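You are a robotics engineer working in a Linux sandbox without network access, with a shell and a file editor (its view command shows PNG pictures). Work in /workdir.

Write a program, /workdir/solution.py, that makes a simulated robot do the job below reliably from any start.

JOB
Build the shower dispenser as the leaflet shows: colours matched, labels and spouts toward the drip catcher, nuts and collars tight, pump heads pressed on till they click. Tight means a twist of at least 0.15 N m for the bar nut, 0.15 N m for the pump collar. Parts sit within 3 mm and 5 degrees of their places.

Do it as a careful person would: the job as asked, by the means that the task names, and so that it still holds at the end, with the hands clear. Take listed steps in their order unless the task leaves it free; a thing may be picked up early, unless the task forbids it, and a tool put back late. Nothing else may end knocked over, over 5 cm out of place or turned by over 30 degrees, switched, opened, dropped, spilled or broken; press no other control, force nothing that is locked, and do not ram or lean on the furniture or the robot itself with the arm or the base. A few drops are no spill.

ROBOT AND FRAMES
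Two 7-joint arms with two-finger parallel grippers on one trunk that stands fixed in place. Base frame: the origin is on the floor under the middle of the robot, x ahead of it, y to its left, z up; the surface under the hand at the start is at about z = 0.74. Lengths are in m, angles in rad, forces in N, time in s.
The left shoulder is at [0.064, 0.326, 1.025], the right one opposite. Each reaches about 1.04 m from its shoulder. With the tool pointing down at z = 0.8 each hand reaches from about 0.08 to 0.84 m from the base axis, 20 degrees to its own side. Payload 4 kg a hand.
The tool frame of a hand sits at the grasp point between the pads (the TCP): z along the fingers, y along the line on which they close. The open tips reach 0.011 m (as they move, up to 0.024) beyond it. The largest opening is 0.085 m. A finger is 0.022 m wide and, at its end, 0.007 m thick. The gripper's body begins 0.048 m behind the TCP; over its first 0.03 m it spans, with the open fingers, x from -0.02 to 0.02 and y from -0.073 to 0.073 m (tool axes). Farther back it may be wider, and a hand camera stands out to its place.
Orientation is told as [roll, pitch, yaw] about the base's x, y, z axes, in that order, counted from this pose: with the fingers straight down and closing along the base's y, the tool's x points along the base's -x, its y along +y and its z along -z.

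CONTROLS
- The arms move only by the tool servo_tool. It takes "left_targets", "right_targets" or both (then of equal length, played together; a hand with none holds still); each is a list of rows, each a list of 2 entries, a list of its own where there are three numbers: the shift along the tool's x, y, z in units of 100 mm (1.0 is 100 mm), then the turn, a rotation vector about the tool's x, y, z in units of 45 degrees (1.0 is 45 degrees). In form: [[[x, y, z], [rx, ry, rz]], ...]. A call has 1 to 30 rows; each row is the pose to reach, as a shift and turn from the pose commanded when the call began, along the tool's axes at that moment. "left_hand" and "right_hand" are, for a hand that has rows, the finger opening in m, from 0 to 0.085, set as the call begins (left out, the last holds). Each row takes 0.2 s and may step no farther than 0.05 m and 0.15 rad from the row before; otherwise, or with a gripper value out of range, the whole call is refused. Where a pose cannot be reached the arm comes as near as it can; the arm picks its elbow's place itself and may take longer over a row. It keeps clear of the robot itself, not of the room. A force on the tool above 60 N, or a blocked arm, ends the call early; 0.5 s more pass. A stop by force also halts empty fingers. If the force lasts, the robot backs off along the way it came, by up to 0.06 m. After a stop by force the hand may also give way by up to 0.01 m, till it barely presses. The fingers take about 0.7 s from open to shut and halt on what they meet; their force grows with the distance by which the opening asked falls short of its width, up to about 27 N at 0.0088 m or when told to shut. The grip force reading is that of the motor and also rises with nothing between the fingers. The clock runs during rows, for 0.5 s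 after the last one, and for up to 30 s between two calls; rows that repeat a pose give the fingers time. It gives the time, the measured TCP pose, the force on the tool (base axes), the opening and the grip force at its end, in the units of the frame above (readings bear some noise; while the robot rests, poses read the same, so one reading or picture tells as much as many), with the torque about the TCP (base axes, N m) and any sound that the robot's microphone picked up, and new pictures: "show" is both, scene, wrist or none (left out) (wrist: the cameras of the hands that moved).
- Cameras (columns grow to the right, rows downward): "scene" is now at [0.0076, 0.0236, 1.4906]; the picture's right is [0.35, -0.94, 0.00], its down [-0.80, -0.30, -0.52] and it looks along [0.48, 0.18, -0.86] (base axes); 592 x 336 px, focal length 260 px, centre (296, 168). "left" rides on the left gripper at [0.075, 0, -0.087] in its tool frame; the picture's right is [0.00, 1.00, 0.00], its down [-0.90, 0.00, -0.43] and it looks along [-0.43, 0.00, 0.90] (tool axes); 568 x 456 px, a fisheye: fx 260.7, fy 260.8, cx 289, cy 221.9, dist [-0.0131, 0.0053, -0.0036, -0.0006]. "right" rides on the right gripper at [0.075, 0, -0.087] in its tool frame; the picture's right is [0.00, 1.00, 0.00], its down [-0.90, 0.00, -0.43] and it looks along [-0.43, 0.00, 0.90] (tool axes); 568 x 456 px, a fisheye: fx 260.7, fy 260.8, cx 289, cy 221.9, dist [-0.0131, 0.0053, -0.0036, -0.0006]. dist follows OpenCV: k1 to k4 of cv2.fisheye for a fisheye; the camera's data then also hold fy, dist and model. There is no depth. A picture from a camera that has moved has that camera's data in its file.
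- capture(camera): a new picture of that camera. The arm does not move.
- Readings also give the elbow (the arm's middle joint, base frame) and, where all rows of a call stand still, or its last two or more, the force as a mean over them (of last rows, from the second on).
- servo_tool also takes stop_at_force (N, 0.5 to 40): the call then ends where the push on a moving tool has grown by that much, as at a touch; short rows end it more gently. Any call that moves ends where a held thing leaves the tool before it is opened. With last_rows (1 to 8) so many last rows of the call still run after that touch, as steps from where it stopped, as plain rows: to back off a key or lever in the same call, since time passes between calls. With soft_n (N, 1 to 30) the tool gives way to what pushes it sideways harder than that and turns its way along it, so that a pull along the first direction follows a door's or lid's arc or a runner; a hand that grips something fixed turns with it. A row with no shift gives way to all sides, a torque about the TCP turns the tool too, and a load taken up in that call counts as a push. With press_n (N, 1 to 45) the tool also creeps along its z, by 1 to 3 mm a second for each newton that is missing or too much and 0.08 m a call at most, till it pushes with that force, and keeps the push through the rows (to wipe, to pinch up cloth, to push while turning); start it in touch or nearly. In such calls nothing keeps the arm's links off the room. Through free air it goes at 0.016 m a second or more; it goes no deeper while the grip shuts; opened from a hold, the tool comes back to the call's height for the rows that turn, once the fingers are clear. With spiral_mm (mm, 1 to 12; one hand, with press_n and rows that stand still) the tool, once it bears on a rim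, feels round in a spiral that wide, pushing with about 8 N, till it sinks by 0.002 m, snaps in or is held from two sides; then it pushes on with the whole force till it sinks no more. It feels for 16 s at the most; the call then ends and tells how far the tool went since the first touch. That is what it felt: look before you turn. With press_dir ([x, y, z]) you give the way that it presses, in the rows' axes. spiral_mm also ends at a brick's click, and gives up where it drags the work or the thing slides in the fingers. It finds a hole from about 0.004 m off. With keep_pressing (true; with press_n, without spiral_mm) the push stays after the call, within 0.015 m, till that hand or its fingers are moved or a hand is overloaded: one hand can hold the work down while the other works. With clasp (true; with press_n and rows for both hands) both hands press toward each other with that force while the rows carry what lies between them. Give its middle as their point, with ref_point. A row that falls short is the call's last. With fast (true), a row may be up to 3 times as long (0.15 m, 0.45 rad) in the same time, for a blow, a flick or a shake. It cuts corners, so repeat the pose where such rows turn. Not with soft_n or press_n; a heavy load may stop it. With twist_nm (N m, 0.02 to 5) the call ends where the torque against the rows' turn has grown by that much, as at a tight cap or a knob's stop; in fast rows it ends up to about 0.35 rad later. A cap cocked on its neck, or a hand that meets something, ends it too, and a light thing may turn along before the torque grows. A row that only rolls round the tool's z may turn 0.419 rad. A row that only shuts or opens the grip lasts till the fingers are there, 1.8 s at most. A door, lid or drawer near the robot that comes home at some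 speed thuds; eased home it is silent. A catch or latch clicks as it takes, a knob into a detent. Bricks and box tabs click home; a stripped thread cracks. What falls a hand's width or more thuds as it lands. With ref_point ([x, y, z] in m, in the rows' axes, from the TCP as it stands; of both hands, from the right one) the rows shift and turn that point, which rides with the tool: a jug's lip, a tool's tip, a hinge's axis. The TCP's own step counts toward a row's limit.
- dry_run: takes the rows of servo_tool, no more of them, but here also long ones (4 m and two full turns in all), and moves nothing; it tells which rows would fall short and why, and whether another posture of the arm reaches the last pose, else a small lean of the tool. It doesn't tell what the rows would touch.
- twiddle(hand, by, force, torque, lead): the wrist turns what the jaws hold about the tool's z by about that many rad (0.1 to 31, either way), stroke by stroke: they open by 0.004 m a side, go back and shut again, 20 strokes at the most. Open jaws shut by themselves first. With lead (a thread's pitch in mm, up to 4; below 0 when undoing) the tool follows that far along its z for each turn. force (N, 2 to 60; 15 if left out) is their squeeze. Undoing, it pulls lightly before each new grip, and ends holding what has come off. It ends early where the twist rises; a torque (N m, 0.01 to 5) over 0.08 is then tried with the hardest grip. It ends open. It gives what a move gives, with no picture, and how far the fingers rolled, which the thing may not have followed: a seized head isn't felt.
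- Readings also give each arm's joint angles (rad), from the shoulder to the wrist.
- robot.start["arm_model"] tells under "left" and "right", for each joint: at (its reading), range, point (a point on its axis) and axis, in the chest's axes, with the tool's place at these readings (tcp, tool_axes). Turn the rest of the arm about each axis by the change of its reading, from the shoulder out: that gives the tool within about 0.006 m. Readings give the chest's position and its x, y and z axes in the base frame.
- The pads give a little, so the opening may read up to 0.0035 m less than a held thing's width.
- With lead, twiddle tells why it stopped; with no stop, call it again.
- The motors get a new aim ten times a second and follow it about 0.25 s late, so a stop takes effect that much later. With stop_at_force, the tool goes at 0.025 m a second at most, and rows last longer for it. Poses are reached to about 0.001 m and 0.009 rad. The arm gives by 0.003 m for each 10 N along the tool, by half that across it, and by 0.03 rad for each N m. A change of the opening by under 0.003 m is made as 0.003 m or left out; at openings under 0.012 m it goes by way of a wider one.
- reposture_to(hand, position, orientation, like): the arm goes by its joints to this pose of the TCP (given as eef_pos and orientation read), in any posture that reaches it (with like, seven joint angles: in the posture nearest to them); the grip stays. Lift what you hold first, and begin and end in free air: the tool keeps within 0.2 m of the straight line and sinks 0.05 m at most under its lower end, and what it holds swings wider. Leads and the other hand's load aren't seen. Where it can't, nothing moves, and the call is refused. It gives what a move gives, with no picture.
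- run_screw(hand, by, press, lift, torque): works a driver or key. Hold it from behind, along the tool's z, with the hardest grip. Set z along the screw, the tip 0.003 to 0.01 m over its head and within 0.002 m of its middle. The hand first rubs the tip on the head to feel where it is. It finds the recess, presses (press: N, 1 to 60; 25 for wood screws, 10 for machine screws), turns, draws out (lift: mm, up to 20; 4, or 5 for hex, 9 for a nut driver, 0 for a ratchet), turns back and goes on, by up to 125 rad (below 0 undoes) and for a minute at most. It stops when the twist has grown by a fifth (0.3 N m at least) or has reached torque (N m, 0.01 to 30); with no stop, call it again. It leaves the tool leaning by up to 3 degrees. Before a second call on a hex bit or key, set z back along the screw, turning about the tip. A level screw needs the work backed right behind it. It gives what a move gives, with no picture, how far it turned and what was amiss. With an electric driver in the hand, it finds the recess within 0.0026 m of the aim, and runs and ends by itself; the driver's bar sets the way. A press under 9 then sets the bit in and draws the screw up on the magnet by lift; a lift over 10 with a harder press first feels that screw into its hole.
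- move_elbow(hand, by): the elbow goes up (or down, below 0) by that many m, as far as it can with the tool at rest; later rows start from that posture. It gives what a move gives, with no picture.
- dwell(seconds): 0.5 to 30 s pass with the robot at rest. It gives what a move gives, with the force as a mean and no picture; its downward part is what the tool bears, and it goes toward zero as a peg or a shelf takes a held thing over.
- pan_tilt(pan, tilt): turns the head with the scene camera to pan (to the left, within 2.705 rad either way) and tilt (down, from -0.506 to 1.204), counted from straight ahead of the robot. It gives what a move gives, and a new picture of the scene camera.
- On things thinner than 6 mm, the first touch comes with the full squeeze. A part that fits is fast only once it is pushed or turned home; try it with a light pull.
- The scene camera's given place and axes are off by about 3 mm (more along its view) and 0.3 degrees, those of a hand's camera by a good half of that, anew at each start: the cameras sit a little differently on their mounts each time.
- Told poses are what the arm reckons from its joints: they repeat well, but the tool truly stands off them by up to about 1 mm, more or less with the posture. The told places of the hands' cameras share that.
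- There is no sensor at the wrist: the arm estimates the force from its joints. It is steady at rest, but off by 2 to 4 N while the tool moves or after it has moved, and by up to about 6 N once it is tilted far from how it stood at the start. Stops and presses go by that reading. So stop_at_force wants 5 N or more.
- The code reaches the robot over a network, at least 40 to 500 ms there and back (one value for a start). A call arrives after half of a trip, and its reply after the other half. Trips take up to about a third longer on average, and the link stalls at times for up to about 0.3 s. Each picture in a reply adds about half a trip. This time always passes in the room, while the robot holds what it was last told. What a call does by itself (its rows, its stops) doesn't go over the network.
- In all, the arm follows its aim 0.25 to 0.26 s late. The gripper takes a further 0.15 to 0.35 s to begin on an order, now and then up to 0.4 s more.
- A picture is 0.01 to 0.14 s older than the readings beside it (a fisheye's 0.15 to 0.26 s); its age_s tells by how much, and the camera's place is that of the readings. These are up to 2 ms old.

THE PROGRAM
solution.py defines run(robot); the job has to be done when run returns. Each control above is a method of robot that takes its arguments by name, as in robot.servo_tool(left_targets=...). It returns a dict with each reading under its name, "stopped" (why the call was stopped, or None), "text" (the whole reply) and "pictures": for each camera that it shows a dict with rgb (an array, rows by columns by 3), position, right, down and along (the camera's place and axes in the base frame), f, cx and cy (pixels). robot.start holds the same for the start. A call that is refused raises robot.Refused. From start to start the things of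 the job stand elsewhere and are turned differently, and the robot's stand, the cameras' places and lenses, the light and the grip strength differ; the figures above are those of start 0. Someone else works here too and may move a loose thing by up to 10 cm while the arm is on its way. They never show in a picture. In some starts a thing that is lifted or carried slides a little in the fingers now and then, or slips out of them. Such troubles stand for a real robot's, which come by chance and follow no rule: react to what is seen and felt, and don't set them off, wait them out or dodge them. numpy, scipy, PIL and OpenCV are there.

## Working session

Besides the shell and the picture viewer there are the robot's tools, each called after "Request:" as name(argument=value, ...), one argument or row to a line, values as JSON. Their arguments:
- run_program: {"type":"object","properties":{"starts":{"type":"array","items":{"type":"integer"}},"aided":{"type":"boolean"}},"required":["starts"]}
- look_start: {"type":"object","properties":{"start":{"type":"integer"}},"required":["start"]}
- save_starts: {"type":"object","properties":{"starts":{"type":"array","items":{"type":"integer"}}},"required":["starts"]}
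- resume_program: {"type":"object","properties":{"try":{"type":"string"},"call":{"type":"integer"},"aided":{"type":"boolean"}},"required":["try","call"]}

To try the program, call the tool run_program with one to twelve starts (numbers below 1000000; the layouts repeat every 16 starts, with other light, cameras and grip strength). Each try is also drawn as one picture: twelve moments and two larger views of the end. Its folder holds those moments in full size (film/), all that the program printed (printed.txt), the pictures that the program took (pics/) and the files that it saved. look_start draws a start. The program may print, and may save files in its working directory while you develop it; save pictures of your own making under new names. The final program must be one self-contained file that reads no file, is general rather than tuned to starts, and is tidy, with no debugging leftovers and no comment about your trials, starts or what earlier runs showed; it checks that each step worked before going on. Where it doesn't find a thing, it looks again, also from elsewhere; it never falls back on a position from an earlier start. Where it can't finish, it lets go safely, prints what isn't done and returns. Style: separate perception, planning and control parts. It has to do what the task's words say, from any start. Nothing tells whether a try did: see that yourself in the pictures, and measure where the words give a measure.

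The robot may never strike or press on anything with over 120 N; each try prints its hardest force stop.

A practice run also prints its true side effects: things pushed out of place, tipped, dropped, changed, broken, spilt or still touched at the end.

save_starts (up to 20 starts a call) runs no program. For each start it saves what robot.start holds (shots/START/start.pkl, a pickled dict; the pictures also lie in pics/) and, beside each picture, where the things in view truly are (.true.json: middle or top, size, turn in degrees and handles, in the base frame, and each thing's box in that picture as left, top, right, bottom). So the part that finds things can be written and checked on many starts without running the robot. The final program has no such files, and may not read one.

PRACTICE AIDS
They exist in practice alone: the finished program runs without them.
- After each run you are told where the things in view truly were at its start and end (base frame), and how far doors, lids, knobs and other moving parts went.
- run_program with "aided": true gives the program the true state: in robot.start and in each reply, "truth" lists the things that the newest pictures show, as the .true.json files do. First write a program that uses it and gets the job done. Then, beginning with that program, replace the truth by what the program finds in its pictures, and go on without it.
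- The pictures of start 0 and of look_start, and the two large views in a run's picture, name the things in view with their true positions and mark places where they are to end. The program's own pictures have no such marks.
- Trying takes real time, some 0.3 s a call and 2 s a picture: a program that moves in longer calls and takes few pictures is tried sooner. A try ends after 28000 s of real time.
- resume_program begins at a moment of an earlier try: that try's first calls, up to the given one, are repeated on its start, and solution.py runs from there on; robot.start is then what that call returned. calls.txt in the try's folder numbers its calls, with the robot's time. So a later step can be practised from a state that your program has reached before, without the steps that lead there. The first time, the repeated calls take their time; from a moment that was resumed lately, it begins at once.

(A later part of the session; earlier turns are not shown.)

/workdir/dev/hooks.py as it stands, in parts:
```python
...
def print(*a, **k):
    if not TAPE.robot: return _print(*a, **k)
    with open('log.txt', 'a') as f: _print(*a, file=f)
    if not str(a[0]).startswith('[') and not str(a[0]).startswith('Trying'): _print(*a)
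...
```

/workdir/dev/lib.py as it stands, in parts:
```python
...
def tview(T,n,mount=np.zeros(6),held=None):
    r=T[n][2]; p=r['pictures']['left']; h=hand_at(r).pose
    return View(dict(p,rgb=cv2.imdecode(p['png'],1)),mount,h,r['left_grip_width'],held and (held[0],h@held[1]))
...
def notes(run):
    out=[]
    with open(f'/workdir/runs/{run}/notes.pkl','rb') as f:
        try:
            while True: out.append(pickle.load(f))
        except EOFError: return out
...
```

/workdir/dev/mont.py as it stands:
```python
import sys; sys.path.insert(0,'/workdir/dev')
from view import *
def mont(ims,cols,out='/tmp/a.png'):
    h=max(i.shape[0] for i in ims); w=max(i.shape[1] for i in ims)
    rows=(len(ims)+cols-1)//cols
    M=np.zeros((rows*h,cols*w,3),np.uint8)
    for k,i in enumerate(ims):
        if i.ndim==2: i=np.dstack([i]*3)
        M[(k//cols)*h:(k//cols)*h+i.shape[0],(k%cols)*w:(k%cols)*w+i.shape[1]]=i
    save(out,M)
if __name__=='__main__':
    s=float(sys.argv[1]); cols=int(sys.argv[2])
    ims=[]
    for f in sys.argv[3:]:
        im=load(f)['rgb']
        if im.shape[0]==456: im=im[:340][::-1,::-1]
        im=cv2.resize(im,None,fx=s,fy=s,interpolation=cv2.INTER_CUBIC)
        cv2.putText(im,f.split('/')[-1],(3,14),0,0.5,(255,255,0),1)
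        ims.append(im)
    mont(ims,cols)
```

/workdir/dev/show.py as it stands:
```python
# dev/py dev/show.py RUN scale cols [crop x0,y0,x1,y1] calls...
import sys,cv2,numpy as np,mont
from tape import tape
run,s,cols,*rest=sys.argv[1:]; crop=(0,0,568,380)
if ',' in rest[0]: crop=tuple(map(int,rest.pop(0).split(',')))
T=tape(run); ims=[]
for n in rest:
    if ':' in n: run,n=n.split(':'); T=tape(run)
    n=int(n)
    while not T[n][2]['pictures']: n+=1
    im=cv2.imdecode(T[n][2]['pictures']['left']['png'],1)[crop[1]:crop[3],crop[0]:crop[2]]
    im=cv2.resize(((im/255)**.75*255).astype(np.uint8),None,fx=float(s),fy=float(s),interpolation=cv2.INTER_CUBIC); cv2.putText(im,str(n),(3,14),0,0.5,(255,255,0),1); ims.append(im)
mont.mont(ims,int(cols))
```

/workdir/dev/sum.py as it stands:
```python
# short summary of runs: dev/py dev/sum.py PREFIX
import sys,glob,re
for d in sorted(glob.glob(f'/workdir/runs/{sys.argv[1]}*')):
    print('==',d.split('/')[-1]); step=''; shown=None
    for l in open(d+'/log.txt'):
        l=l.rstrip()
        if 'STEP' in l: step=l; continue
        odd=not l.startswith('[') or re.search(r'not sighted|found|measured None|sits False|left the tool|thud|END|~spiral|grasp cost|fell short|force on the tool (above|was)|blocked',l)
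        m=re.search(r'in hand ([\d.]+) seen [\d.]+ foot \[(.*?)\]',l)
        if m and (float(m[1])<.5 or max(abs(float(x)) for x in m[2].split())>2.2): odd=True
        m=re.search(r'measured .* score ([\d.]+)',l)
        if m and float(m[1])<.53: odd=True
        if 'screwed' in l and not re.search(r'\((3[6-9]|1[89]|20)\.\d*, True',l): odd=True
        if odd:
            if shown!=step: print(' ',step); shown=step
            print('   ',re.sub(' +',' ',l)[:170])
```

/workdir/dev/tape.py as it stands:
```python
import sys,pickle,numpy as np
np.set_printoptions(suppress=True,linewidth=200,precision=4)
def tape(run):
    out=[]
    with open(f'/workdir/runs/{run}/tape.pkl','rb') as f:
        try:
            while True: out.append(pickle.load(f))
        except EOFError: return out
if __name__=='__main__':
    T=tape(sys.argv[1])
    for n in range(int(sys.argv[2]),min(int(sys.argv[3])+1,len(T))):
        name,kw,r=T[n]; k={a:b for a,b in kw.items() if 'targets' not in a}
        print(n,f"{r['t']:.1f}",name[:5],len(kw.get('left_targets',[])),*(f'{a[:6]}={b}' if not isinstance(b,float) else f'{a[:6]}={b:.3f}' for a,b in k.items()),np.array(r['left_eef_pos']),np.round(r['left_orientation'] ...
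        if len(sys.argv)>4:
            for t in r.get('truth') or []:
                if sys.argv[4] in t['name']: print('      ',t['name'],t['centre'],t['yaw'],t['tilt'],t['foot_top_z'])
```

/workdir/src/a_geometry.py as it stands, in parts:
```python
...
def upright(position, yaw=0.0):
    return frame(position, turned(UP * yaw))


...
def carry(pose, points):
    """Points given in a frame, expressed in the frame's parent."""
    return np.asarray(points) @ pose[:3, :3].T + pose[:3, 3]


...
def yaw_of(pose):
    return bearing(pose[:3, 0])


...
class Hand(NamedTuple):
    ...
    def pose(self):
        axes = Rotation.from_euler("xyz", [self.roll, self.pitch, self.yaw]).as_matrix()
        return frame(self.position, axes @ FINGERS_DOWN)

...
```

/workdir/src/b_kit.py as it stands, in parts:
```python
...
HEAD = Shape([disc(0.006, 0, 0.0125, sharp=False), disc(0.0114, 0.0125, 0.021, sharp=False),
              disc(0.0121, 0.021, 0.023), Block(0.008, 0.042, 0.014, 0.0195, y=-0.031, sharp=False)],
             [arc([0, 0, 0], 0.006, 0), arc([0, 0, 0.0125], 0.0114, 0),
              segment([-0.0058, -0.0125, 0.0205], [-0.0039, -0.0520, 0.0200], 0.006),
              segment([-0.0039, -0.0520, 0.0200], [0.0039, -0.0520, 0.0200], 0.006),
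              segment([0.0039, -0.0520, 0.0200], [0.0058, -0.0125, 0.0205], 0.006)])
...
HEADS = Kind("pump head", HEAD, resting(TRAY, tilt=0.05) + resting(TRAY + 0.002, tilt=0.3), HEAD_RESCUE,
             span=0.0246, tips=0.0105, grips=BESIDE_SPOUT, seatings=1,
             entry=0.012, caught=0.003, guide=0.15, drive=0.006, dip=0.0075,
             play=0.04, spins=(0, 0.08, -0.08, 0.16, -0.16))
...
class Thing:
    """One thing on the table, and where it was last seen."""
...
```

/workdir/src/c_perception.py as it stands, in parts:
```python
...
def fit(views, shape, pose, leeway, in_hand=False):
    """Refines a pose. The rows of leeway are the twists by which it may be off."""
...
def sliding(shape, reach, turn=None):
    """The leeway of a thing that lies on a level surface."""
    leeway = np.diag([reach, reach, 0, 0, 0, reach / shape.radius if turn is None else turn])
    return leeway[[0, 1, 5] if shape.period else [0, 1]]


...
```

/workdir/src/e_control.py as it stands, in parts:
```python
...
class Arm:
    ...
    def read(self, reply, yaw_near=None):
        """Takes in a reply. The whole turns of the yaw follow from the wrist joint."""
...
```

Request:
run_program(
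  starts=[161,166],
  aided=true,
)

```text
start 161: the program ran to its end; ended at 1873 s after 493 calls; force stops 0; side effects: none; picture: runs/036_start161/film.png
truly, at the start (base frame, m): dispenser stand middle [0.45, 0.269, 0.804], turned -23.0 degrees; drip catcher middle [0.419, 0.621, 0.753], turned -88.0 degrees; locking bar middle [0.344, 0.619, 0.76], turned -88.0 degrees; shampoo flask middle [0.512, 0.54, 0.808], turned -88.0 degrees; marker ring middle [0.327, 0.03, 0.748], turned -90.0 degrees; pump core middle [0.545, 0.07, 0.812], turned -90.0 degrees; conditioner flask middle [0.506, 0.709, 0.808], turned -88.0 degrees; marker ring middle [0.327, -0.035, 0.748], turned -90.0 degrees; pump core middle [0.545, 0.0, 0.812], turned -90.0 degrees; shower gel flask middle [0.509, 0.625, 0.808], turned -88.0 degrees; marker ring middle [0.327, 0.095, 0.748], turned -90.0 degrees; pump core middle [0.545, -0.07, 0.812], turned -90.0 degrees; bar nut middle [0.327, -0.098, 0.75], turned -90.0 degrees; bar nut middle [0.392, -0.098, 0.75], turned -90.0 degrees; pump collar middle [0.392, 0.095, 0.753], turned -90.0 degrees; pump head middle [0.46, 0.062, 0.755], turned -90.0 degrees
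truly, at the end (base frame, m): dispenser stand middle [0.45, 0.269, 0.804], turned -23.0 degrees; drip catcher middle [0.437, 0.236, 0.761], turned 157.0 degrees; locking bar middle [0.462, 0.294, 0.853], turned 157.0 degrees; shampoo flask middle [0.395, 0.321, 0.816], turned -23.0 degrees; marker ring middle [0.395, 0.322, 0.861], turned -83.0 degrees; pump core middle [0.395, 0.321, 0.844], turned -67.0 degrees; conditioner flask middle [0.461, 0.293, 0.816], turned -23.0 degrees; marker ring middle [0.461, 0.292, 0.861], turned -70.0 degrees; pump core middle [0.461, 0.294, 0.844], turned -68.0 degrees; shower gel flask middle [0.528, 0.266, 0.816], turned -23.0 degrees; marker ring middle [0.527, 0.266, 0.861], turned -39.0 degrees; pump core middle [0.527, 0.265, 0.844], turned -53.0 degrees; bar nut middle [0.573, 0.246, 0.863], turned -73.0 degrees; bar nut middle [0.349, 0.342, 0.863], turned -87.0 degrees; pump collar middle [0.528, 0.266, 0.876], turned -57.0 degrees; pump head middle [0.387, 0.303, 0.909], turned -24.0 degrees

start 166: the program ran to its end; ended at 1736 s after 465 calls; force stops 0; side effects: none; picture: runs/036_start166/film.png
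truly, at the start (base frame, m): dispenser stand middle [0.484, 0.226, 0.804], turned 11.0 degrees; drip catcher middle [0.467, 0.542, 0.753], turned -86.0 degrees; locking bar middle [0.393, 0.537, 0.76], turned -86.0 degrees; shampoo flask middle [0.563, 0.464, 0.808], turned -86.0 degrees; marker ring middle [0.376, -0.073, 0.748], turned -87.0 degrees; pump core middle [0.591, -0.02, 0.812], turned -87.0 degrees; conditioner flask middle [0.551, 0.634, 0.808], turned -86.0 degrees; marker ring middle [0.38, -0.137, 0.748], turned -87.0 degrees; pump core middle [0.595, -0.09, 0.812], turned -87.0 degrees; shower gel flask middle [0.557, 0.549, 0.808], turned -86.0 degrees; marker ring middle [0.372, -0.008, 0.748], turned -87.0 degrees; pump core middle [0.599, -0.16, 0.812], turned -87.0 degrees; bar nut middle [0.383, -0.2, 0.75], turned -87.0 degrees; bar nut middle [0.448, -0.197, 0.75], turned -87.0 degrees; pump collar middle [0.437, -0.004, 0.753], turned -87.0 degrees; pump head middle [0.506, -0.033, 0.755], turned -87.0 degrees
truly, at the end (base frame, m): dispenser stand middle [0.485, 0.225, 0.804], turned 10.0 degrees; drip catcher middle [0.492, 0.189, 0.761], turned -170.0 degrees; locking bar middle [0.48, 0.251, 0.853], turned -170.0 degrees; shampoo flask middle [0.409, 0.238, 0.816], turned 10.0 degrees; marker ring middle [0.409, 0.238, 0.861], turned -59.0 degrees; pump core middle [0.409, 0.238, 0.844], turned -79.0 degrees; conditioner flask middle [0.479, 0.252, 0.816], turned 11.0 degrees; marker ring middle [0.48, 0.252, 0.861], turned -47.0 degrees; pump core middle [0.479, 0.252, 0.844], turned -49.0 degrees; shower gel flask middle [0.551, 0.264, 0.816], turned 11.0 degrees; marker ring middle [0.551, 0.265, 0.861], turned -49.0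 degrees; pump core middle [0.551, 0.264, 0.844], turned -51.0 degrees; bar nut middle [0.6, 0.273, 0.863], turned -36.0 degrees; bar nut middle [0.36, 0.23, 0.863], turned -37.0 degrees; pump collar middle [0.409, 0.238, 0.876], turned -66.0 degrees; pump head middle [0.483, 0.232, 0.909], turned 10.0 degrees
```

```bash
cd /workdir; dev/py dev/sum.py 036; tail -22 runs/036_start161/log.txt | cut -c1-260; echo; tail -42 runs/036_start166/log.txt | cut -c1-260; cat dev/lib.py
```

```text
== 036_start161
  [238 969s] STEP pump core 0.0 cpu 81
    [240 977s] not sighted pump core 0.44 0.69
  [406 1606s] STEP pump head 0.072 cpu 120
    [418 1636s] ~ servo_tool thud stopped in row 7 (left hand): the held thing left the tool; the commanded pose is now the measured one 1.7
    Trying again: the pump head slipped out of the fingers.
  [418 1636s] STEP pump head 0.072 cpu 122
    [446 1743s] grasp cost 14.7 blind False span 0.064 slack 0.020 tcp in thing [ 18.3 -17.2 20.8]
    Trying again: the pump head was set down for a better grip.
  [456 1775s] STEP pump head 0.072 cpu 162
    [485 1860s] in hand 0.74 seen 0.50 foot [ 2.8 -1.2 3.2] [ 1. -1. -0.2]
    [493 1873s] END cpu 178
== 036_start166
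  [371 1508s] STEP pump head 0.0 cpu 114
    Trying again: the fingers were held up beside the pump head.
  [381 1532s] STEP pump head 0.0 cpu 116
    [402 1594s] grasp cost 3.0 blind False span 0.025 slack 0.012 tcp in thing [ 0. 0. 34.5]
    Trying again: the fingers were held up beside the pump head.
  [405 1598s] STEP pump head 0.0 cpu 130
    [426 1660s] grasp cost 5.7 blind False span 0.025 slack 0.012 tcp in thing [-1.6 2.3 35.2]
  [440 1684s] STEP pump head 0.072 cpu 145
    [465 1736s] END cpu 148
[416 1631s]    picked w 0.0247 yaw-mid 0.78 pitch 0.05 roll 0.00 dev [0.4 0.4 0.2]
[418 1636s]    ~ servo_tool thud stopped in row 7 (left hand): the held thing left the tool; the commanded pose is now the measured one 1.7
Trying again: the pump head slipped out of the fingers.
[418 1636s] STEP pump head 0.072 cpu 122
[427 1657s]    fallen? 9 pump head ['[0.497 0.104 0.752] tilt 92 score 0.61 seen 1.66', '[0.627 0.181 0.764] tilt 76 score 0.43 seen 1.54'] [([0.387, 0.303, 0.909], 0)]
[442 1713s]    fallen? 4 pump head ['[0.497 0.104 0.754] tilt 91 score 0.55 seen 1.51'] [([0.387, 0.303, 0.909], 0)]
[442 1713s]    searched True fallen True tilt 90 cpu 156
[446 1743s]    grasp cost 14.7 blind False span 0.064 slack 0.020 tcp in thing [ 18.3 -17.2  20.8]
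[449 1749s]    picked w 0.0643 yaw-mid 2.86 pitch -0.58 roll -0.01 dev [ 0.4 -0.5 -0.1]
[456 1775s]    put down at [0.4036 0.8174 0.741 ] tilt 0 pitch 0.99 F [0.9 1.7 2.9] cpu 162
Trying again: the pump head was set down for a better grip.
[456 1775s] STEP pump head 0.072 cpu 162
[472 1815s]    fallen? 4 pump head ['[0.384 0.833 0.747] tilt 16 score 0.69 seen 1.70', '[0.392 0.803 0.752] tilt 5 score 0.39 seen 1.62'] []
[472 1815s]    searched True fallen False tilt 17 cpu 175
[477 1841s]    at [0.4018 0.8186 0.746 ] yaw -129 tilt 17 free z 0.7420 score 0.62
[480 1846s]    picked w 0.0247 yaw-mid 1.49 pitch -0.30 roll 0.00 dev [0.3 0.4 0.2]
[485 1860s]    in hand 0.74 seen 0.50 foot [ 2.8 -1.2  3.2] [ 1.  -1.  -0.2]
[485 1860s]    seat [0.5285 0.2655 0.903 ] guide [0. 0.] score 0.44 stand yaw -23.0
[488 1865s]    inserted dev [ 0.3 -0.4  0.6] F [-0.8  2.3  6.7] pitch 0.02
[490 1869s]    ~ servo_tool snap None 11.9
[491 1870s]    pressed 0.4 F [1.6 0.2 6.2]
[493 1873s] END cpu 178

[342 1360s]    measured [ 0.5 -0.6  0.4] [0. 0. 0.] score 0.68 seen 1.00
[342 1360s]    sits True [ 0.9 -0.5  6.4] [0.  0.  0.3]
[346 1459s]    ~ twiddle None the twist at the wrist rose to the torque asked for 0.3
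[346 1459s]    screwed (18.57, True) [0.5507 0.2661 0.8957]
[350 1465s]    measured [-1.3  0.4 -0.6] [0. 0. 0.] score 0.68 seen 1.00
[350 1465s] STEP pump head -0.072 cpu 110
[357 1484s]    at [ 0.5339 -0.162   0.744 ] yaw -86 tilt 3 free z 0.7441 score 0.47
[360 1489s]    picked w 0.0248 yaw-mid 0.86 pitch 0.05 roll -0.00 dev [ 0.2 -0.1  0.2]
[364 1497s]    in hand 0.76 seen 0.60 foot [ 0.  -0.7 -0.3] [ 0.8 -0.6 -0.3]
[364 1497s]    seat [0.408  0.2379 0.903 ] guide [-0.1 -0.4] score 0.63 stand yaw 10.4
[367 1502s]    inserted dev [0.4 0.  0.6] F [-0.6 -0.2  3.8] pitch 0.01
[369 1505s]    ~ servo_tool snap None 9.0
[370 1506s]    pressed 0.8 F [ 0.4 -1.   1.3]
[371 1508s] STEP pump head 0.0 cpu 114
[378 1528s]    at [ 0.5261 -0.0318  0.744 ] yaw -87 tilt 3 free z 0.7446 score 0.50
Trying again: the fingers were held up beside the pump head.
[381 1532s] STEP pump head 0.0 cpu 116
[398 1571s]    fallen? 4 pump head ['[ 0.505 -0.031  0.755] tilt 15 score 0.73 seen 1.66', '[ 0.538 -0.044  0.75 ] tilt 11 score 0.48 seen 1.59'] [([0.506, -0.033, 0.755], 4)]
[398 1571s]    searched True fallen False tilt 3 cpu 130
[402 1594s]    at [ 0.5262 -0.0318  0.744 ] yaw -87 tilt 3 free z 0.7447 score 0.49
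[402 1594s]    grasp cost 3.0 blind False span 0.025 slack 0.012 tcp in thing [ 0.   0.  34.5]
Trying again: the fingers were held up beside the pump head.
[405 1598s] STEP pump head 0.0 cpu 130
[422 1636s]    fallen? 4 pump head ['[ 0.505 -0.034  0.755] tilt 8 score 0.72 seen 1.67', '[ 0.539 -0.048  0.754] tilt 2 score 0.48 seen 1.61'] [([0.506, -0.033, 0.755], 4)]
[422 1636s]    searched True fallen False tilt 3 cpu 143
[426 1660s]    at [ 0.5252 -0.0325  0.744 ] yaw -88 tilt 3 free z 0.7430 score 0.56
[426 1660s]    grasp cost 5.7 blind False span 0.025 slack 0.012 tcp in thing [-1.6  2.3 35.2]
[429 1665s]    picked w 0.0248 yaw-mid -1.83 pitch -0.19 roll -0.03 dev [-0.3 -0.  -0.1]
[434 1675s]    in hand 0.61 seen 0.67 foot [ 0.2  0.3 -0.7] [ 0.4  1.4 -0. ]
[434 1675s]    seat [0.4792 0.2508 0.903 ] guide [0. 0.] score 0.43 stand yaw 10.3
[436 1678s]    inserted dev [ 0.3 -0.1  0.5] F [ 0.2 -1.5  4.8] pitch -0.17
[438 1682s]    ~ servo_tool snap None 8.9
[439 1682s]    pressed 0.4 F [-1.1  0.   3.5]
[440 1684s] STEP pump head 0.072 cpu 145
[447 1704s]    at [ 0.5124 -0.075   0.746 ] yaw 94 tilt 17 free z 0.7442 score 0.67
[450 1709s]    picked w 0.0248 yaw-mid 0.80 pitch 0.00 roll -0.00 dev [-0.2 -0.1 -0.1]
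[456 1722s]    in hand 0.61 seen 0.52 foot [1.4 0.8 1. ] [-0.5  2.2 -1. ]
[456 1722s]    seat [0.5496 0.2638 0.903 ] guide [-0.  0.] score 0.00 stand yaw 10.4
[459 1726s]    inserted dev [ 1.1  0.2 -0.5] F [1.9 0.1 1.6] pitch 0.26
[462 1731s]    ~ servo_tool snap None 9.2
[463 1732s]    pressed -0.9 F [ 1.9 -0.8 -1.2]
[465 1736s] END cpu 148
import sys,pickle,time,glob; sys.path.insert(0,'/workdir/dev')
for _f in sorted(glob.glob('/workdir/src/[a-f]_*.py')): exec(compile(open(_f).read(),_f,'exec'))
np.set_printoptions(suppress=True,linewidth=200,precision=4)
import mont as _m
def data(s,mount=np.zeros(6)):
    d=pickle.load(open(glob.glob(f'/workdir/runs/*_start{s}/data.pkl')[0],'rb')); V={}
    for l in d['log']: V.setdefault(l['tag'],[]).append(View(l['pic'],mount,frame(l['p'],l['axes']),l['w']))
    return V,d['truth']
def draw(view,shape,pose,half=None,scale=4,in_hand=False,text='',gamma=0.7):
    t=Trace(view,shape,pose,in_hand); c=t.pixels.mean(0) if len(t.pixels) else view.project(pose[:3,3])
    half=half or int(np.abs(t.pixels-c).max()+12); 
    M=np.array([[scale,0,-(c[0]-half)*scale],[0,scale,-(c[1]-half)*scale]],float)
    im=cv2.warpAffine((np.clip(view.rgb/255,0,1)**gamma*255).astype(np.uint8),M,(int(2*half*scale),)*2,flags=cv2.INTER_CUBIC)
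    for p,w in zip(t.pixels,t.weights/t.edges[:,SHARE]*.002): cv2.circle(im,tuple(((M[:,:2]@p+M[:,2])*16).astype(int)),16,(255,0,0) if w>.9 else (255,255,0) if w>.35 else (255,0,255),-1,cv2.LINE_AA,4)
    cv2.putText(im,text,(3,14),0,0.5,(255,255,255),3); cv2.putText(im,text,(3,14),0,0.5,(0,0,0),1); return im
def truth_pose(t):
    n=t['name']; y=np.radians(t['yaw']); c=np.array(t['centre'])
    if 'stand' in n: return upright(at_height(c+0.027*heading(y+np.pi/2),TABLE),y)
    if 'head' in n: return upright(at_height(c+0.0195*heading(y+np.pi/2),TRAY),y)
    return upright(at_height(c,t['foot_top_z'][0]),y)
def caldata(s):
    V,T=data(s); st=[truth_pose(t) for t in T if 'stand' in t['name']][0]
    m,p=calibrate(V['cal'],st)
    for vs in V.values():
        for v in vs: v.remount(m)
    return V,T,m,p,st
from tape import tape
def hand_at(r):
    a,b,c=r['left_orientation']; return Hand(np.array(r['left_eef_pos']),c,b,a)
def tview(T,n,mount=np.zeros(6),held=None):
    r=T[n][2]; p=r['pictures']['left']; h=hand_at(r).pose
    return View(dict(p,rgb=cv2.imdecode(p['png'],1)),mount,h,r['left_grip_width'],held and (held[0],h@held[1]))
def mm(v): return np.round(np.asarray(v)*1000,1)
def notes(run):
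    out=[]
    with open(f'/workdir/runs/{run}/notes.pkl','rb') as f:
        try:
            while True: out.append(pickle.load(f))
        except EOFError: return out
KINDS={k.name:k for k in (CATCHERS,FLASKS,BARS,NUTS,RINGS,CORES,COLLARS,HEADS)}
ALL=dict(KINDS, **{k.name:k for k in (STANDS,RACKS,SQUARE_TRAYS,WIDE_TRAYS,PEGS)})
def scene_at(run,call):
    """the scene and the thing after the search that ended at this call"""
    N=notes(run); i=[j for j,(tag,n,k) in enumerate(N) if tag=='searched' and n==call][0]
    a=[k for tag,n,k in N[:i] if tag=='search'][-1]; b=N[i][2]
    inv=[Thing(ALL[n],None,p,sh and Shape([Block(*x) for x in sh[0]],sh[1],ALL[n].shape.period)) for n,p,sh in a['known']]
    R=Reach(np.array([.06,.33,1.025])); S=Scene(R)
    S.stand=[t for t in inv if t.kind is STANDS][0]; S.rack=[t for t in inv if t.kind is RACKS][0]
    S.trays=[t for t in inv if t.kind in (SQUARE_TRAYS,WIDE_TRAYS)]; S.loose=[t for t in inv if t.kind.rescue]
    R.back=0.03+max(carry(t.pose,t.shape.hull)[:,0].max() for t in inv)
    S.pegs.pose=S.rack.pose@upright((0,0,0),np.pi*(S.rack.pose[0,1]>0))
    t=Thing(KINDS[a['kind']],a['colour'],b['pose'],fallen=b['fallen']); S.loose.append(t)
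    return S,t,a
def top_view(S,extra=(),scale=900,path='/tmp/a.png'):
    im=np.full((int(.75*scale),int(1.3*scale),3),255,np.uint8); px=lambda p:np.c_[(0.9-p[:,1])*scale,(0.85-p[:,0])*scale].astype(np.int32)
    for t in S.planner().things:
        for b in t.shape.blocks: cv2.polylines(im,[cv2.convexHull(px(carry(t.pose,b.corners())))],True,(0,0,255) if t.fallen else (0,0,0),1)
    for p in extra:
        for q in px(np.atleast_2d(p)): cv2.circle(im,tuple(map(int,q)),1,(255,0,0),-1)
    cv2.imwrite(path,im); return im
def search_at(run,call,T=None,mask=True):
    """the inputs of the search that ended at this call"""
    T=T or tape(run); a=[k for tag,n,k in notes(run) if tag=='search' and n==call][0]
    known=[Thing(ALL[n],None,p,sh and Shape([Block(*x) for x in sh[0]],sh[1],ALL[n].shape.period)) for n,p,sh in a['known']]
    V=[tview(T,n,a['mount']) for n in [n for n in range(call+1) if T[n][2]['pictures']][-a['views']:]]
    if mask:
        for v in V: v.ignore(known)
    return V,Thing(KINDS[a['kind']],a['colour'],a['pose'],fallen=True),known,a
def ortho(V,low,high,z=TRAY+.005,cell=.001,steep=12):
    x,y=np.meshgrid(np.arange(low[0],high[0],cell),np.arange(low[1],high[1],cell),indexing='ij'); P=np.dstack([x,y,0*x+z])[::-1,::-1]
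    tot=np.zeros(P.shape[:2]+(4,))
    for v in V:
        sl=np.hypot(P[...,0]-v.eye[0],P[...,1]-v.eye[1])/(v.eye[2]-z); w=v.sees(P,True)*np.exp(-steep*sl**2)
        tot+=np.dstack([lookup(v.rgb,v.project(P)),0*x+1])*w[...,None]
    return (tot[...,:3]/(tot[...,3:]+1e-12)).astype(np.uint8), lambda p:(int((high[1]-p[1])/cell),int((high[0]-p[0])/cell))
def cases(which=(),mask=True):
    for name,a,T,p in pickle.load(open('/tmp/cases.pkl','rb')):
        if which and name not in which and a['kind'] not in which: continue
        known=[Thing(ALL[n],None,q,sh and Shape([Block(*x) for x in sh[0]],sh[1],ALL[n].shape.period)) for n,q,sh in a['known']]
        V=[tview(T,n,a['mount']) for n in range(len(T))]
        yield name,V,Thing(KINDS[a['kind']],a['colour'],a['pose'],fallen=True),known,a,p
```

```bash
cd /workdir; cat src/b_kit.py
```

```text
# =============================================================================
# The kit. Each shape has its origin at the middle of its foot, its length
# along x and its front (label, spout, the stand's catcher side) toward -y.
# =============================================================================

TABLE = 0.740
TRAY = TABLE + 0.004
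POCKETS = (-0.072, 0.0, 0.072)
POSTS = (-0.122, 0.122)
RACK_HOLES = tuple((x, 0, 0.004) for x in (-0.070, 0.0, 0.070))

WIDE_TRAY = basin(0.299, 0.279, 0.009, 0.008)
SQUARE_TRAY = basin(0.278, 0.278, 0.009, 0.008)
STAND = Shape([Block(0.2735, 0.1255, 0, 0.0105, 0.004, y=-0.027),
               Block(0.204, 0.060, 0.012, 0.025, sharp=False,
                     holes=tuple((x, 0.026) for x in POCKETS)),
               *(disc(0.006, 0.012, 0.109, x=x, sharp=False) for x in POSTS),
               *(disc(0.003, 0.109, 0.129, x=x) for x in POSTS)],
              [arc([x, 0, 0.0123], 0.016, 0) for x in POCKETS])
DOTS = STAND.showing(*STAND.drawn)
RACK = Shape([Block(0.210, 0.032, 0.099, 0.103),
              *(Block(0.006, 0.032, 0, 0.099, x=x, sharp=False) for x in (-0.102, 0.102))],
             period=np.pi)
PEG_ROW = Shape([disc(0.0035, 0, 0.010, x=x, y=0.064, sharp=False)     # in the rack's frame
                 for x in (-0.0675, -0.0025, 0.0625)])
CATCHER = basin(0.200, 0.034, 0.018, 0.005)
FLASK = Shape([Block(0.050, 0.050, 0, 0.089, 0.008),
               Block(0.040, 0.040, 0.089, 0.096, 0.008, sharp=False),
               disc(0.012, 0.096, 0.128, 0.0094)], period=TURN / 4)
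BAR = Shape([Block(0.2675, 0.044, 0, 0.008, 0.001,
                   holes=(*((x, 0.0142) for x in POCKETS), *((x, 0.0037) for x in POSTS)))],
            period=np.pi)
NUT = Shape([disc(0.007, 0, 0.003, sharp=False), disc(0.0121, 0.003, 0.013, 0.0035)], period=0)
RING = Shape([disc(0.0185, 0, 0.008, 0.0135)], period=0)
CORE = Shape([disc(0.0027, 0, 0.077, sharp=False), disc(0.008, 0.077, 0.100, sharp=False),
              disc(0.0125, 0.100, 0.1018), disc(0.0063, 0.1018, 0.1168),
              disc(0.003, 0.1168, 0.129)], period=0)
COLLAR = Shape([disc(0.0166, 0, 0.018, 0.0074, sharp=False)],
               [arc([0, 0, 0.018], 0.0166, 0.018), arc([0, 0, 0.018], 0.0074, 0)], period=0)
HEAD = Shape([disc(0.006, 0, 0.0125, sharp=False), disc(0.0114, 0.0125, 0.021, sharp=False),
              disc(0.0121, 0.021, 0.023), Block(0.008, 0.042, 0.014, 0.0195, y=-0.031, sharp=False)],
             [arc([0, 0, 0], 0.006, 0), arc([0, 0, 0.0125], 0.0114, 0),
              segment([-0.0058, -0.0125, 0.0205], [-0.0039, -0.0520, 0.0200], 0.006),
              segment([-0.0039, -0.0520, 0.0200], [0.0039, -0.0520, 0.0200], 0.006),
              segment([0.0039, -0.0520, 0.0200], [0.0058, -0.0125, 0.0205], 0.006)])

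# How parts look to the camera of the hand that holds them, from the side of +x.
HELD_FLASK = FLASK.showing(Block(0.050, 0.050, 0, 0, 0.008).rim(), flanks(0.0203, 0.0243, 0.006, 0.08),
                           disc(0.012, 0.128, 0.128, 0.0094).rim(), flanks(0.002, 0.012, 0.108, 0.126),
                           *(arc([-0.017, y, 0.090], 0.008, 0, start, TURN / 4)
                             for y, start in ((0.017, TURN / 4), (-0.017, TURN / 2))))
HELD_CORE = CORE.showing(CORE.edges, flanks(0, 0.0027, 0, 0.077), arc([0, 0, 0], 0.0027, 0),
                         flanks(0.001, 0.008, 0.079, 0.100), arc([0, 0, 0.077], 0.008, 0))

FULL_RACK = RACK.with_parts([(CORE, hole) for hole in RACK_HOLES])
COLOURS = ("orange", "green", "blue")       # in the order of their strongest channel

ACROSS, ANY_YAW = (0, np.pi), tuple(np.arange(24) * TURN / 24)
BESIDE_SPOUT = tuple(side * TURN / 4 + skew for side in (1, -1) for skew in (0, 0.6, -0.6))
ALL_ROUND = tuple(heading(yaw) for yaw in ANY_YAW)
ENDS, SIDES = ALL_ROUND[::12], ALL_ROUND[6::12]


def any_way(period):
    """Tilts and spins that cover all the ways in which a part may lie."""
    return tuple((tilt, spin) for tilt in np.linspace(0, np.pi, 9)
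                 for spin in np.linspace(0, period, 1 + int(period * np.sin(tilt) / 0.45), False))


class Rescue(NamedTuple):
    """How a part that has fallen is found, held and set down; all in its own frame."""
    solid: Solid
    lies: tuple                                 # the tilts and spins at which it may lie
    waists: tuple                               # the points over which the pads may close
    closings: tuple = ALL_ROUND                 # the lines on which they may close
    landings: tuple = (UP, *ALL_ROUND, -UP)     # what may point up when it is set down
    two_faced: bool = False                     # whether it is the same upside down
    perches: tuple = (0.117,)                   # the heights on the stand at which it may lie

    @property
    def small(self):
        return self.solid.radius < 0.04


CATCHER_RESCUE = Rescue(
    Solid([CATCHER.blocks], [CATCHER.edges, Block(0.193, 0.027, 0, 0.018, 0.003).rim()],
          [Block(0.200, 0.034, 0, 0, 0.005).rim()], np.pi),
    any_way(np.pi), tuple((x, 0, 0.009) for x in (0, -0.04, 0.04, -0.08, 0.08)),
    (*SIDES, UP, -UP), (UP, *ENDS, -UP), perches=())
FLASK_RESCUE = Rescue(
    Solid([[Block(0.050, 0.050, 0.005, 0.089, 0.008), Block(0.042, 0.042, 0, 0.096, 0.006)],
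           FLASK.blocks[2:]], circles(0.128, 0.012, 0.0094), period=TURN / 4),
    any_way(TURN / 4), ((0, 0, 0.068), (0, 0, 0.080), (0, 0, 0.045)),
    landings=(UP, *ALL_ROUND), perches=(0.025,))
BAR_RESCUE = Rescue(
    Solid([BAR.blocks], [BAR.edges], [BAR.blocks[0]._replace(top=0).rim()], np.pi),
    any_way(np.pi), tuple((x, 0, 0.005) for x in (0, -0.036, 0.036, -0.07, 0.07, -0.1, 0.1)),
    SIDES, (UP,), two_faced=True, perches=(0.115, 0.138))
NUT_RESCUE = Rescue(
    Solid([[block] for block in NUT.blocks], circles(0.013, 0.0121, 0.0035),
          [*circles(0.003, 0.0121), *circles(0, 0.0035), arc([0, 0, 0.003], 0.007, -0.003)], 0),
    any_way(0), ((0, 0, 0.008), (0, 0, 0.013)))
RING_RESCUE = Rescue(
    Solid([RING.blocks], circles(0.008, 0.0185, 0.0135), circles(0, 0.0185, 0.0135), 0),
    any_way(0)[:5], ((0, 0, 0.005),), landings=(UP, *ALL_ROUND), two_faced=True)
CORE_RESCUE = Rescue(
    Solid([[disc(0.0027, 0, 0.067)], [disc(0.0027, 0.067, 0.068), CORE.blocks[1]],
           *([block] for block in CORE.blocks[2:])], circles(0.1018, 0.0125), circles(0.1, 0.0125), 0),
    tuple((tilt, 0) for tilt in (0, 0.4, 0.8, 1.1, 1.3, 1.47, 1.65, 1.85, 2.1)),
    tuple((0, 0, z) for z in (0.120, 0.086, 0.055, 0.030, 0.012)), landings=ALL_ROUND)
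COLLAR_RESCUE = Rescue(
    Solid([COLLAR.blocks], circles(0.018, 0.0166, 0.0074),
          circles(0, 0.0166, 0.014), 0, sunken=circles(0.016, 0.0074)),
    any_way(0), ((0, 0, 0.009), (0, 0, 0.016)))
HEAD_RESCUE = Rescue(
    Solid([HEAD.blocks[:1], [disc(0.0119, 0.0125, 0.024)],
           [Block(0.0116, 0.001, 0.013, 0.0225, y=-0.010), Block(0.0078, 0.001, 0.0142, 0.019, y=-0.052)]],
          circles(0.024, 0.0119), circles(0.0125, 0.0119) + circles(0, 0.006, 0.003)),
    ((0.3, 0), (0, 0), (np.pi, 0), *product((0.8, TURN / 4, 2.35), (1.41, -1.41))),
    tuple((0, y, 0.017) for y in (0, -0.036, -0.052)),
    (*ENDS, *SIDES, UP, -UP), (UP, heading(0.16), heading(np.pi - 0.16), -UP))


@dataclass(eq=False)
class Kind:
    """How things of one kind are found and, if they are parts, held and fitted."""
    name: str
    shape: Shape
    rests: tuple            # the poses in which it may lie, but for its place and yaw
    rescue: Rescue = None
    span: float = 0.0       # its width between the pads
    tips: float = 0.0       # the height over its foot down to which the fingers go
    grips: tuple = ANY_YAW  # the yaws of the hand, relative to it, that suit it
    seatings: int = 24      # how many ways round it fits its seat
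    entry: float = 0.0      # the height over its seat at which it may first touch
    caught: float = 0.0     # from this height over its seat, it drops in by itself
    guide: float = None     # over this height, the stand's edges at the seat guide it
    drive: float = 0.0      # the last stretch, by which it is screwed or pressed on
    lead: float = 0.0       # its thread's pitch
    paint: tuple = None     # the radius and height at which its colour shows
    stations: tuple = (0,)  # where along its length it may be held
    dip: float = 0.0        # how much lower than its tip a leaning finger's corner may go
    held: Shape = None      # its look in the hand, where that differs
    play: float = 0.003     # how far it may tilt as the pads close on it
    spins: tuple = (0,)     # by how much they may roll it round

    @property
    def long(self):
        return self.shape.period == np.pi


def resting(*heights, tilt=0.0):
    return tuple(frame((0, 0, z), turned([tilt, 0, 0])) for z in heights)


CATCHERS = Kind("drip catcher", CATCHER, resting(TRAY), CATCHER_RESCUE, span=0.034, tips=0.009,
                grips=ACROSS, seatings=2, entry=0.008, caught=0.0025,
                stations=(0, -0.021, 0.021, -0.042, 0.042))
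FLASKS = Kind("flask", FLASK, resting(TRAY), FLASK_RESCUE, span=0.050, tips=0.071, grips=ANY_YAW[::6],
              seatings=1, entry=0.013, caught=0.008, guide=0.0, paint=(0.019, 0.092), held=HELD_FLASK)
BARS = Kind("bar", BAR, resting(TRAY + 0.012, TRAY), BAR_RESCUE, span=0.044, tips=0.0007,
            grips=ACROSS, seatings=2, entry=0.031, caught=0.012, stations=(0, -0.036, 0.036))
NUTS = Kind("nut", NUT, resting(TRAY), NUT_RESCUE, span=0.024, tips=0.0015,
            entry=0.012, caught=0.003, guide=0.11, drive=0.006, lead=0.001)
RINGS = Kind("ring", RING, resting(TRAY), RING_RESCUE, span=0.037, tips=0.0012,
             entry=0.023, caught=0.012, guide=0.13, paint=(0.016, 0.008))
CORES = Kind("pump core", CORE, resting(TRAY + 0.004), CORE_RESCUE, span=0.013, tips=0.104,
             entry=0.100, caught=0.015, guide=0.13, held=HELD_CORE)
COLLARS = Kind("collar", COLLAR, resting(TRAY), COLLAR_RESCUE, span=0.033, tips=0.0035,
               entry=0.042, caught=0.005, guide=0.13, drive=0.006, lead=0.002)
HEADS = Kind("pump head", HEAD, resting(TRAY, tilt=0.05) + resting(TRAY + 0.002, tilt=0.3), HEAD_RESCUE,
             span=0.0246, tips=0.0105, grips=BESIDE_SPOUT, seatings=1,
             entry=0.012, caught=0.003, guide=0.15, drive=0.006, dip=0.0075,
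             play=0.04, spins=(0, 0.08, -0.08, 0.16, -0.16))
STANDS = Kind("stand", STAND, resting(TABLE))
RACKS = Kind("rack of pump cores", FULL_RACK, resting(TRAY))
PEGS = Kind("pegs of the pump heads", PEG_ROW, resting(TRAY))
SQUARE_TRAYS = Kind("tray under the bar", SQUARE_TRAY, resting(TABLE))
WIDE_TRAYS = Kind("tray under the rack", WIDE_TRAY, resting(TABLE))


@dataclass(eq=False)
class Thing:
    """One thing on the table, and where it was last seen."""
    kind: Kind
    colour: str = None
    pose: np.ndarray = None
    shape: Shape = None
    fallen: bool = False    # whether it may lie any way up
    strayed: bool = False   # whether it may also be far from its pose
    hunts: int = 0          # how often the whole table has been searched for it

    def __post_init__(self):
        self.shape = self.shape or self.kind.shape

    @property
    def position(self):
        return self.pose[:3, 3]

    @property
    def middle(self):
        return carry(self.pose, self.shape.middle)


class Step(NamedTuple):
    kind: Kind
    seat: tuple             # where its foot ends, in the stand's frame
    colour: str = None

    def __str__(self):
        return f"{self.colour or ''} {self.kind.name}".strip()


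def leaflet(dot_colours):
    """The leaflet's steps in their order, given the colours of the stand's dots."""
    columns = list(zip(POCKETS, dot_colours))
    return [Step(CATCHERS, (0, -0.0633, 0.012)),
            *(Step(FLASKS, (x, 0, 0.012), colour) for x, colour in columns),
            Step(BARS, (0, 0, 0.109)),
            *(Step(NUTS, (x, 0, 0.117)) for x in POSTS),
            *(Step(RINGS, (x, 0, 0.117), colour) for x, colour in columns),
            *(Step(CORES, (x, 0, 0.040)) for x in POCKETS),
            *(Step(COLLARS, (x, 0, 0.127)) for x in POCKETS),
            *(Step(HEADS, (x, 0, 0.157)) for x in POCKETS)]


CAMERA = np.array([0.075, 0.0, -0.087])     # in the tool frame


def tip_reach(opening):
    """How far the fingertips stand beyond the TCP; the fingers swing on links."""
    link = 0.05715
    return 0.011 + np.sqrt(link ** 2 - (opening / 2 - 0.0056) ** 2) - 0.766 * link


def hand_blocks(opening):
    """The gripper and its camera, in the tool frame."""
    tip, half, knuckle = tip_reach(opening), opening / 2, 0.069 - (0.085 - opening) ** 2
    blocks = [Block(0.016, 0.070, -0.055, -0.048), Block(0.040, 0.070, -0.100, -0.055),
              disc(0.040, -0.300, -0.098),
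              Block(0.022, 0.040, -0.120, -0.080, x=-0.048),
              Block(0.060, 0.028, -0.125, -0.080, x=0.068),
              Block(0.050, 0.094, -0.170, -0.130, x=0.055)]
    for side in (-1, 1):
        blocks += [Block(0.022, 0.008, tip - 0.038, tip, y=side * (half + 0.004)),
                   Block(0.039, 0.031, tip - 0.062, tip - 0.038, y=side * (half + 0.0155))]
        for outer, back in zip(np.linspace(half + 0.031, knuckle, 4)[1:], (0.053, 0.067, 0.082)):
            blocks.append(Block(0.027, 0.030, -0.092, tip - back, y=side * (outer - 0.015)))
    return blocks
```

```bash
cd /workdir; python3 dev/tape.py 036_start166 371 383 | cut -c1-230; dev/py dev/show.py 036_start166 1 3 9 354 357 375 378 385 
```

```text
371 1508.1 servo 5 left_h=0.033 [0.4082 0.2377 0.9321] [ 0.01 -1.39] w 0.0333 F [ 0.2 -1.2  0.6]  
372 1509.9 servo 1 [0.4084 0.2375 0.9561] [ 0.01 -1.39] w 0.0333 F [ 2.5 -1.4 -0.2]  
373 1514.2 servo 19 left_h=0.037 [0.4678 0.0138 0.9557] [0.   2.48] w 0.0373 F [-1.1 -0.6  0.8]  
374 1517.0 servo 11 stop_a=6.000 [0.468  0.0142 0.9126] [0.   2.49] w 0.0373 F [-0.5 -1.   1.9]  
375 1518.2 servo 3 show=wrist [0.4681 0.014  0.913 ] [0.   2.49] w 0.0373 F [-0.5 -1.1  1.9]  
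376 1520.9 servo 7 left_h=0.037 [ 0.5235 -0.0325  0.9141] [ 0.1  -3.08] w 0.0373 F [-0.3 -0.1 -0.1]  
377 1527.1 servo 28 stop_a=6.000 [ 0.5236 -0.0312  0.8038] [ 0.1  -3.08] w 0.0373 F [ 0.8 -1.3  0.1]  
378 1528.3 servo 3 show=wrist [ 0.5237 -0.0315  0.8044] [ 0.1  -3.09] w 0.0373 F [ 0.7 -1.4  0.2]  
379 1529.3 servo 1 [ 0.5248 -0.0317  0.804 ] [ 0.05 -3.09] w 0.0373 F [-1.1 -0.4 -0.4]  
380 1531.3 servo 7 stop_a=6.000 [ 0.5242 -0.0312  0.7843] [ 0.05 -3.09] w 0.0373 F [ 1.1 -1.3  1. ]  row 7 : the force on the tool changed by as much
381 1532.5 servo 2 stop_a=6.000 [ 0.5247 -0.0317  0.7836] [ 0.05 -3.09] w 0.0373 F [ 1.  -0.2  0.1]  row 2 : the force on the tool changed by as much
382 1534.9 servo 4 [ 0.5247 -0.0322  0.9136] [ 0.05 -3.08] w 0.0373 F [-0.6  0.6  0.6]  
383 1537.0 servo 8 show=wrist left_h=0.037 [0.4668 0.0142 0.913 ] [0.   2.48] w 0.0373 F [ 1.5 -0.7 -0.6]  
```

View /tmp/a.png

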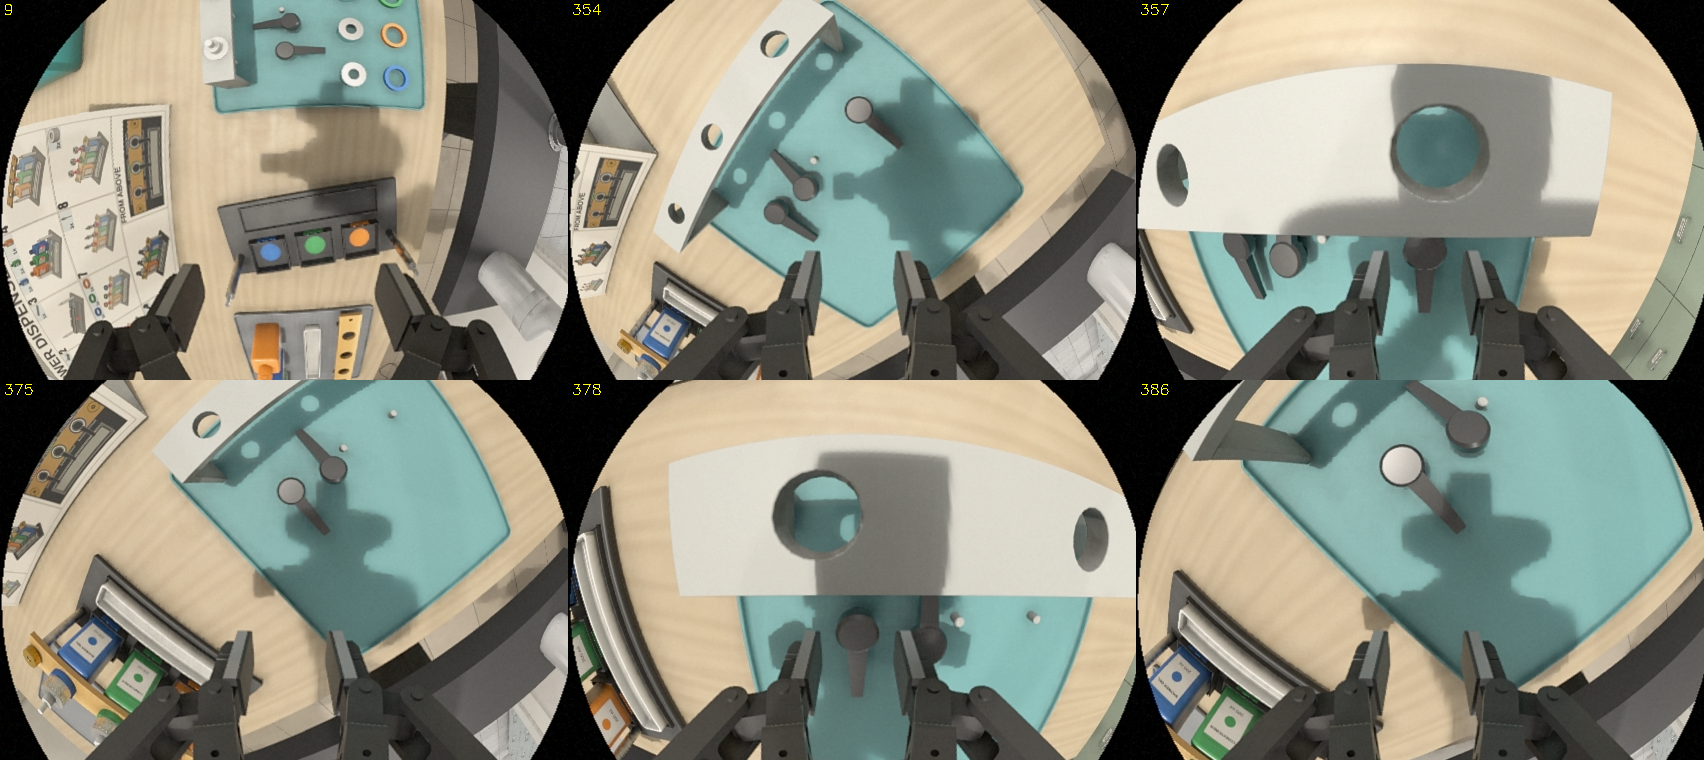

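```bash
cd /workdir; cat > /tmp/u1.py <<'E'
exec(open('/workdir/dev/lib.py').read())
for run,calls,after in (('036_start166',(375,378),(386,)),('034_start150',(453,456),())):
    T=tape(run); N=notes(run); m=[k['mount'] for tag,n,k in N if tag=='grip'][0]
    print(run,[n for n in range(calls[0]-3,calls[0]+40) if T[n][2]['pictures']])
    for cs in (calls[:1],calls,after):
        if not cs: continue
        V=[tview(T,n,m) for n in cs]
        t=Thing(HEADS)
        for guess in (upright((0.513,-0.075,0),np.radians(94))@HEADS.rests[1], upright((0.526,-0.032,0),np.radians(-87))@HEADS.rests[0]):
            f=fit(V,HEAD,guess,sliding(HEAD,0.008)); print(cs,f.pose[:3,3],np.degrees(yaw_of(f.pose)).round(1),round(f.score,2), carry(f.pose,(0,0,0.02)))
E
dev/py /tmp/u1.py; python3 dev/tape.py 034_start150 455 460 | cut -c1-200;  python3 dev/tape.py 036_start166 402 406 | cut -c1-200; dev/py dev/show.py 036_start166 4 1 250,200,460,380 378
```

```text
036_start166 [375, 378, 383, 386, 390, 394, 398, 402, 407, 410, 414]
(375,) [ 0.5115 -0.0735  0.746 ] 90.3 0.75 [ 0.5174 -0.0735  0.7651]
(375,) [ 0.526  -0.0317  0.744 ] -86.7 0.79 [ 0.525  -0.0318  0.764 ]
(375, 378) [ 0.5121 -0.074   0.746 ] 90.8 0.59 [ 0.518  -0.0739  0.7651]
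(375, 378) [ 0.5261 -0.0318  0.744 ] -86.7 0.76 [ 0.5251 -0.0318  0.764 ]
(386,) [ 0.5118 -0.0744  0.746 ] 92.8 0.73 [ 0.5177 -0.0741  0.7651]
(386,) [ 0.5258 -0.0319  0.744 ] -86.8 0.78 [ 0.5248 -0.0319  0.764 ]
034_start150 [453, 456, 461, 464, 468, 472, 476, 480, 486, 488]
(453,) [ 0.5133 -0.0748  0.746 ] 90.3 0.73 [ 0.5192 -0.0748  0.7651]
(453,) [ 0.5278 -0.0329  0.744 ] -86.7 0.77 [ 0.5268 -0.0329  0.764 ]
(453, 456) [ 0.5134 -0.0746  0.746 ] 89.8 0.68 [ 0.5193 -0.0746  0.7651]
(453, 456) [ 0.5274 -0.033   0.744 ] -86.9 0.72 [ 0.5264 -0.033   0.764 ]
455 1745.3 servo 28 stop_a=6.000 [ 0.5271 -0.033   0.8024] [0.01 0.06] w 0.0365 F [-0.2  2.1 -1. ]  
456 1746.5 servo 3 show=wrist [ 0.5272 -0.033   0.8031] [0.01 0.06] w 0.0365 F [-0.2  2.2 -0.7]  
457 1747.5 servo 1 [ 0.5261 -0.0327  0.8034] [-0.05  0.06] w 0.0365 F [ 0.3  0.  -1.7]  
458 1749.6 servo 7 stop_a=6.000 [ 0.5261 -0.0326  0.7846] [-0.05  0.06] w 0.0365 F [ 0.9 -0.3  0.2]  row 7 : the force on the tool changed by as much
459 1750.7 servo 2 stop_a=6.000 [ 0.5265 -0.0324  0.7841] [-0.05  0.06] w 0.0365 F [-0.1 -0.1  1.4]  row 2 : the force on the tool changed by as much
460 1753.2 servo 4 [ 0.5254 -0.0327  0.9137] [-0.05  0.06] w 0.0365 F [-0.5  1.  -1.8]  
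402 1593.5 servo 3 show=wrist [ 0.5245 -0.032   0.8037] [ 0.05 -3.09] w 0.0373 F [ 0.1 -1.1  1.4]  
403 1594.5 servo 1 [ 0.5244 -0.0321  0.8037] [ 0.05 -3.08] w 0.0373 F [ 0.1 -1.   1.1]  
404 1596.7 servo 7 stop_a=6.000 [ 0.5252 -0.0314  0.784 ] [ 0.05 -3.08] w 0.0373 F [ 0.8 -1.1 -0.5]  row 7 : the force on the tool changed by as much
405 1597.9 servo 2 stop_a=6.000 [ 0.525  -0.0316  0.7837] [ 0.05 -3.08] w 0.0373 F [ 1.4 -0.8  0.9]  row 2 : the force on the tool changed by as much
406 1600.3 servo 4 [ 0.5243 -0.0316  0.914 ] [ 0.05 -3.08] w 0.0373 F [ 0.9 -1.1 -2.3]  
```

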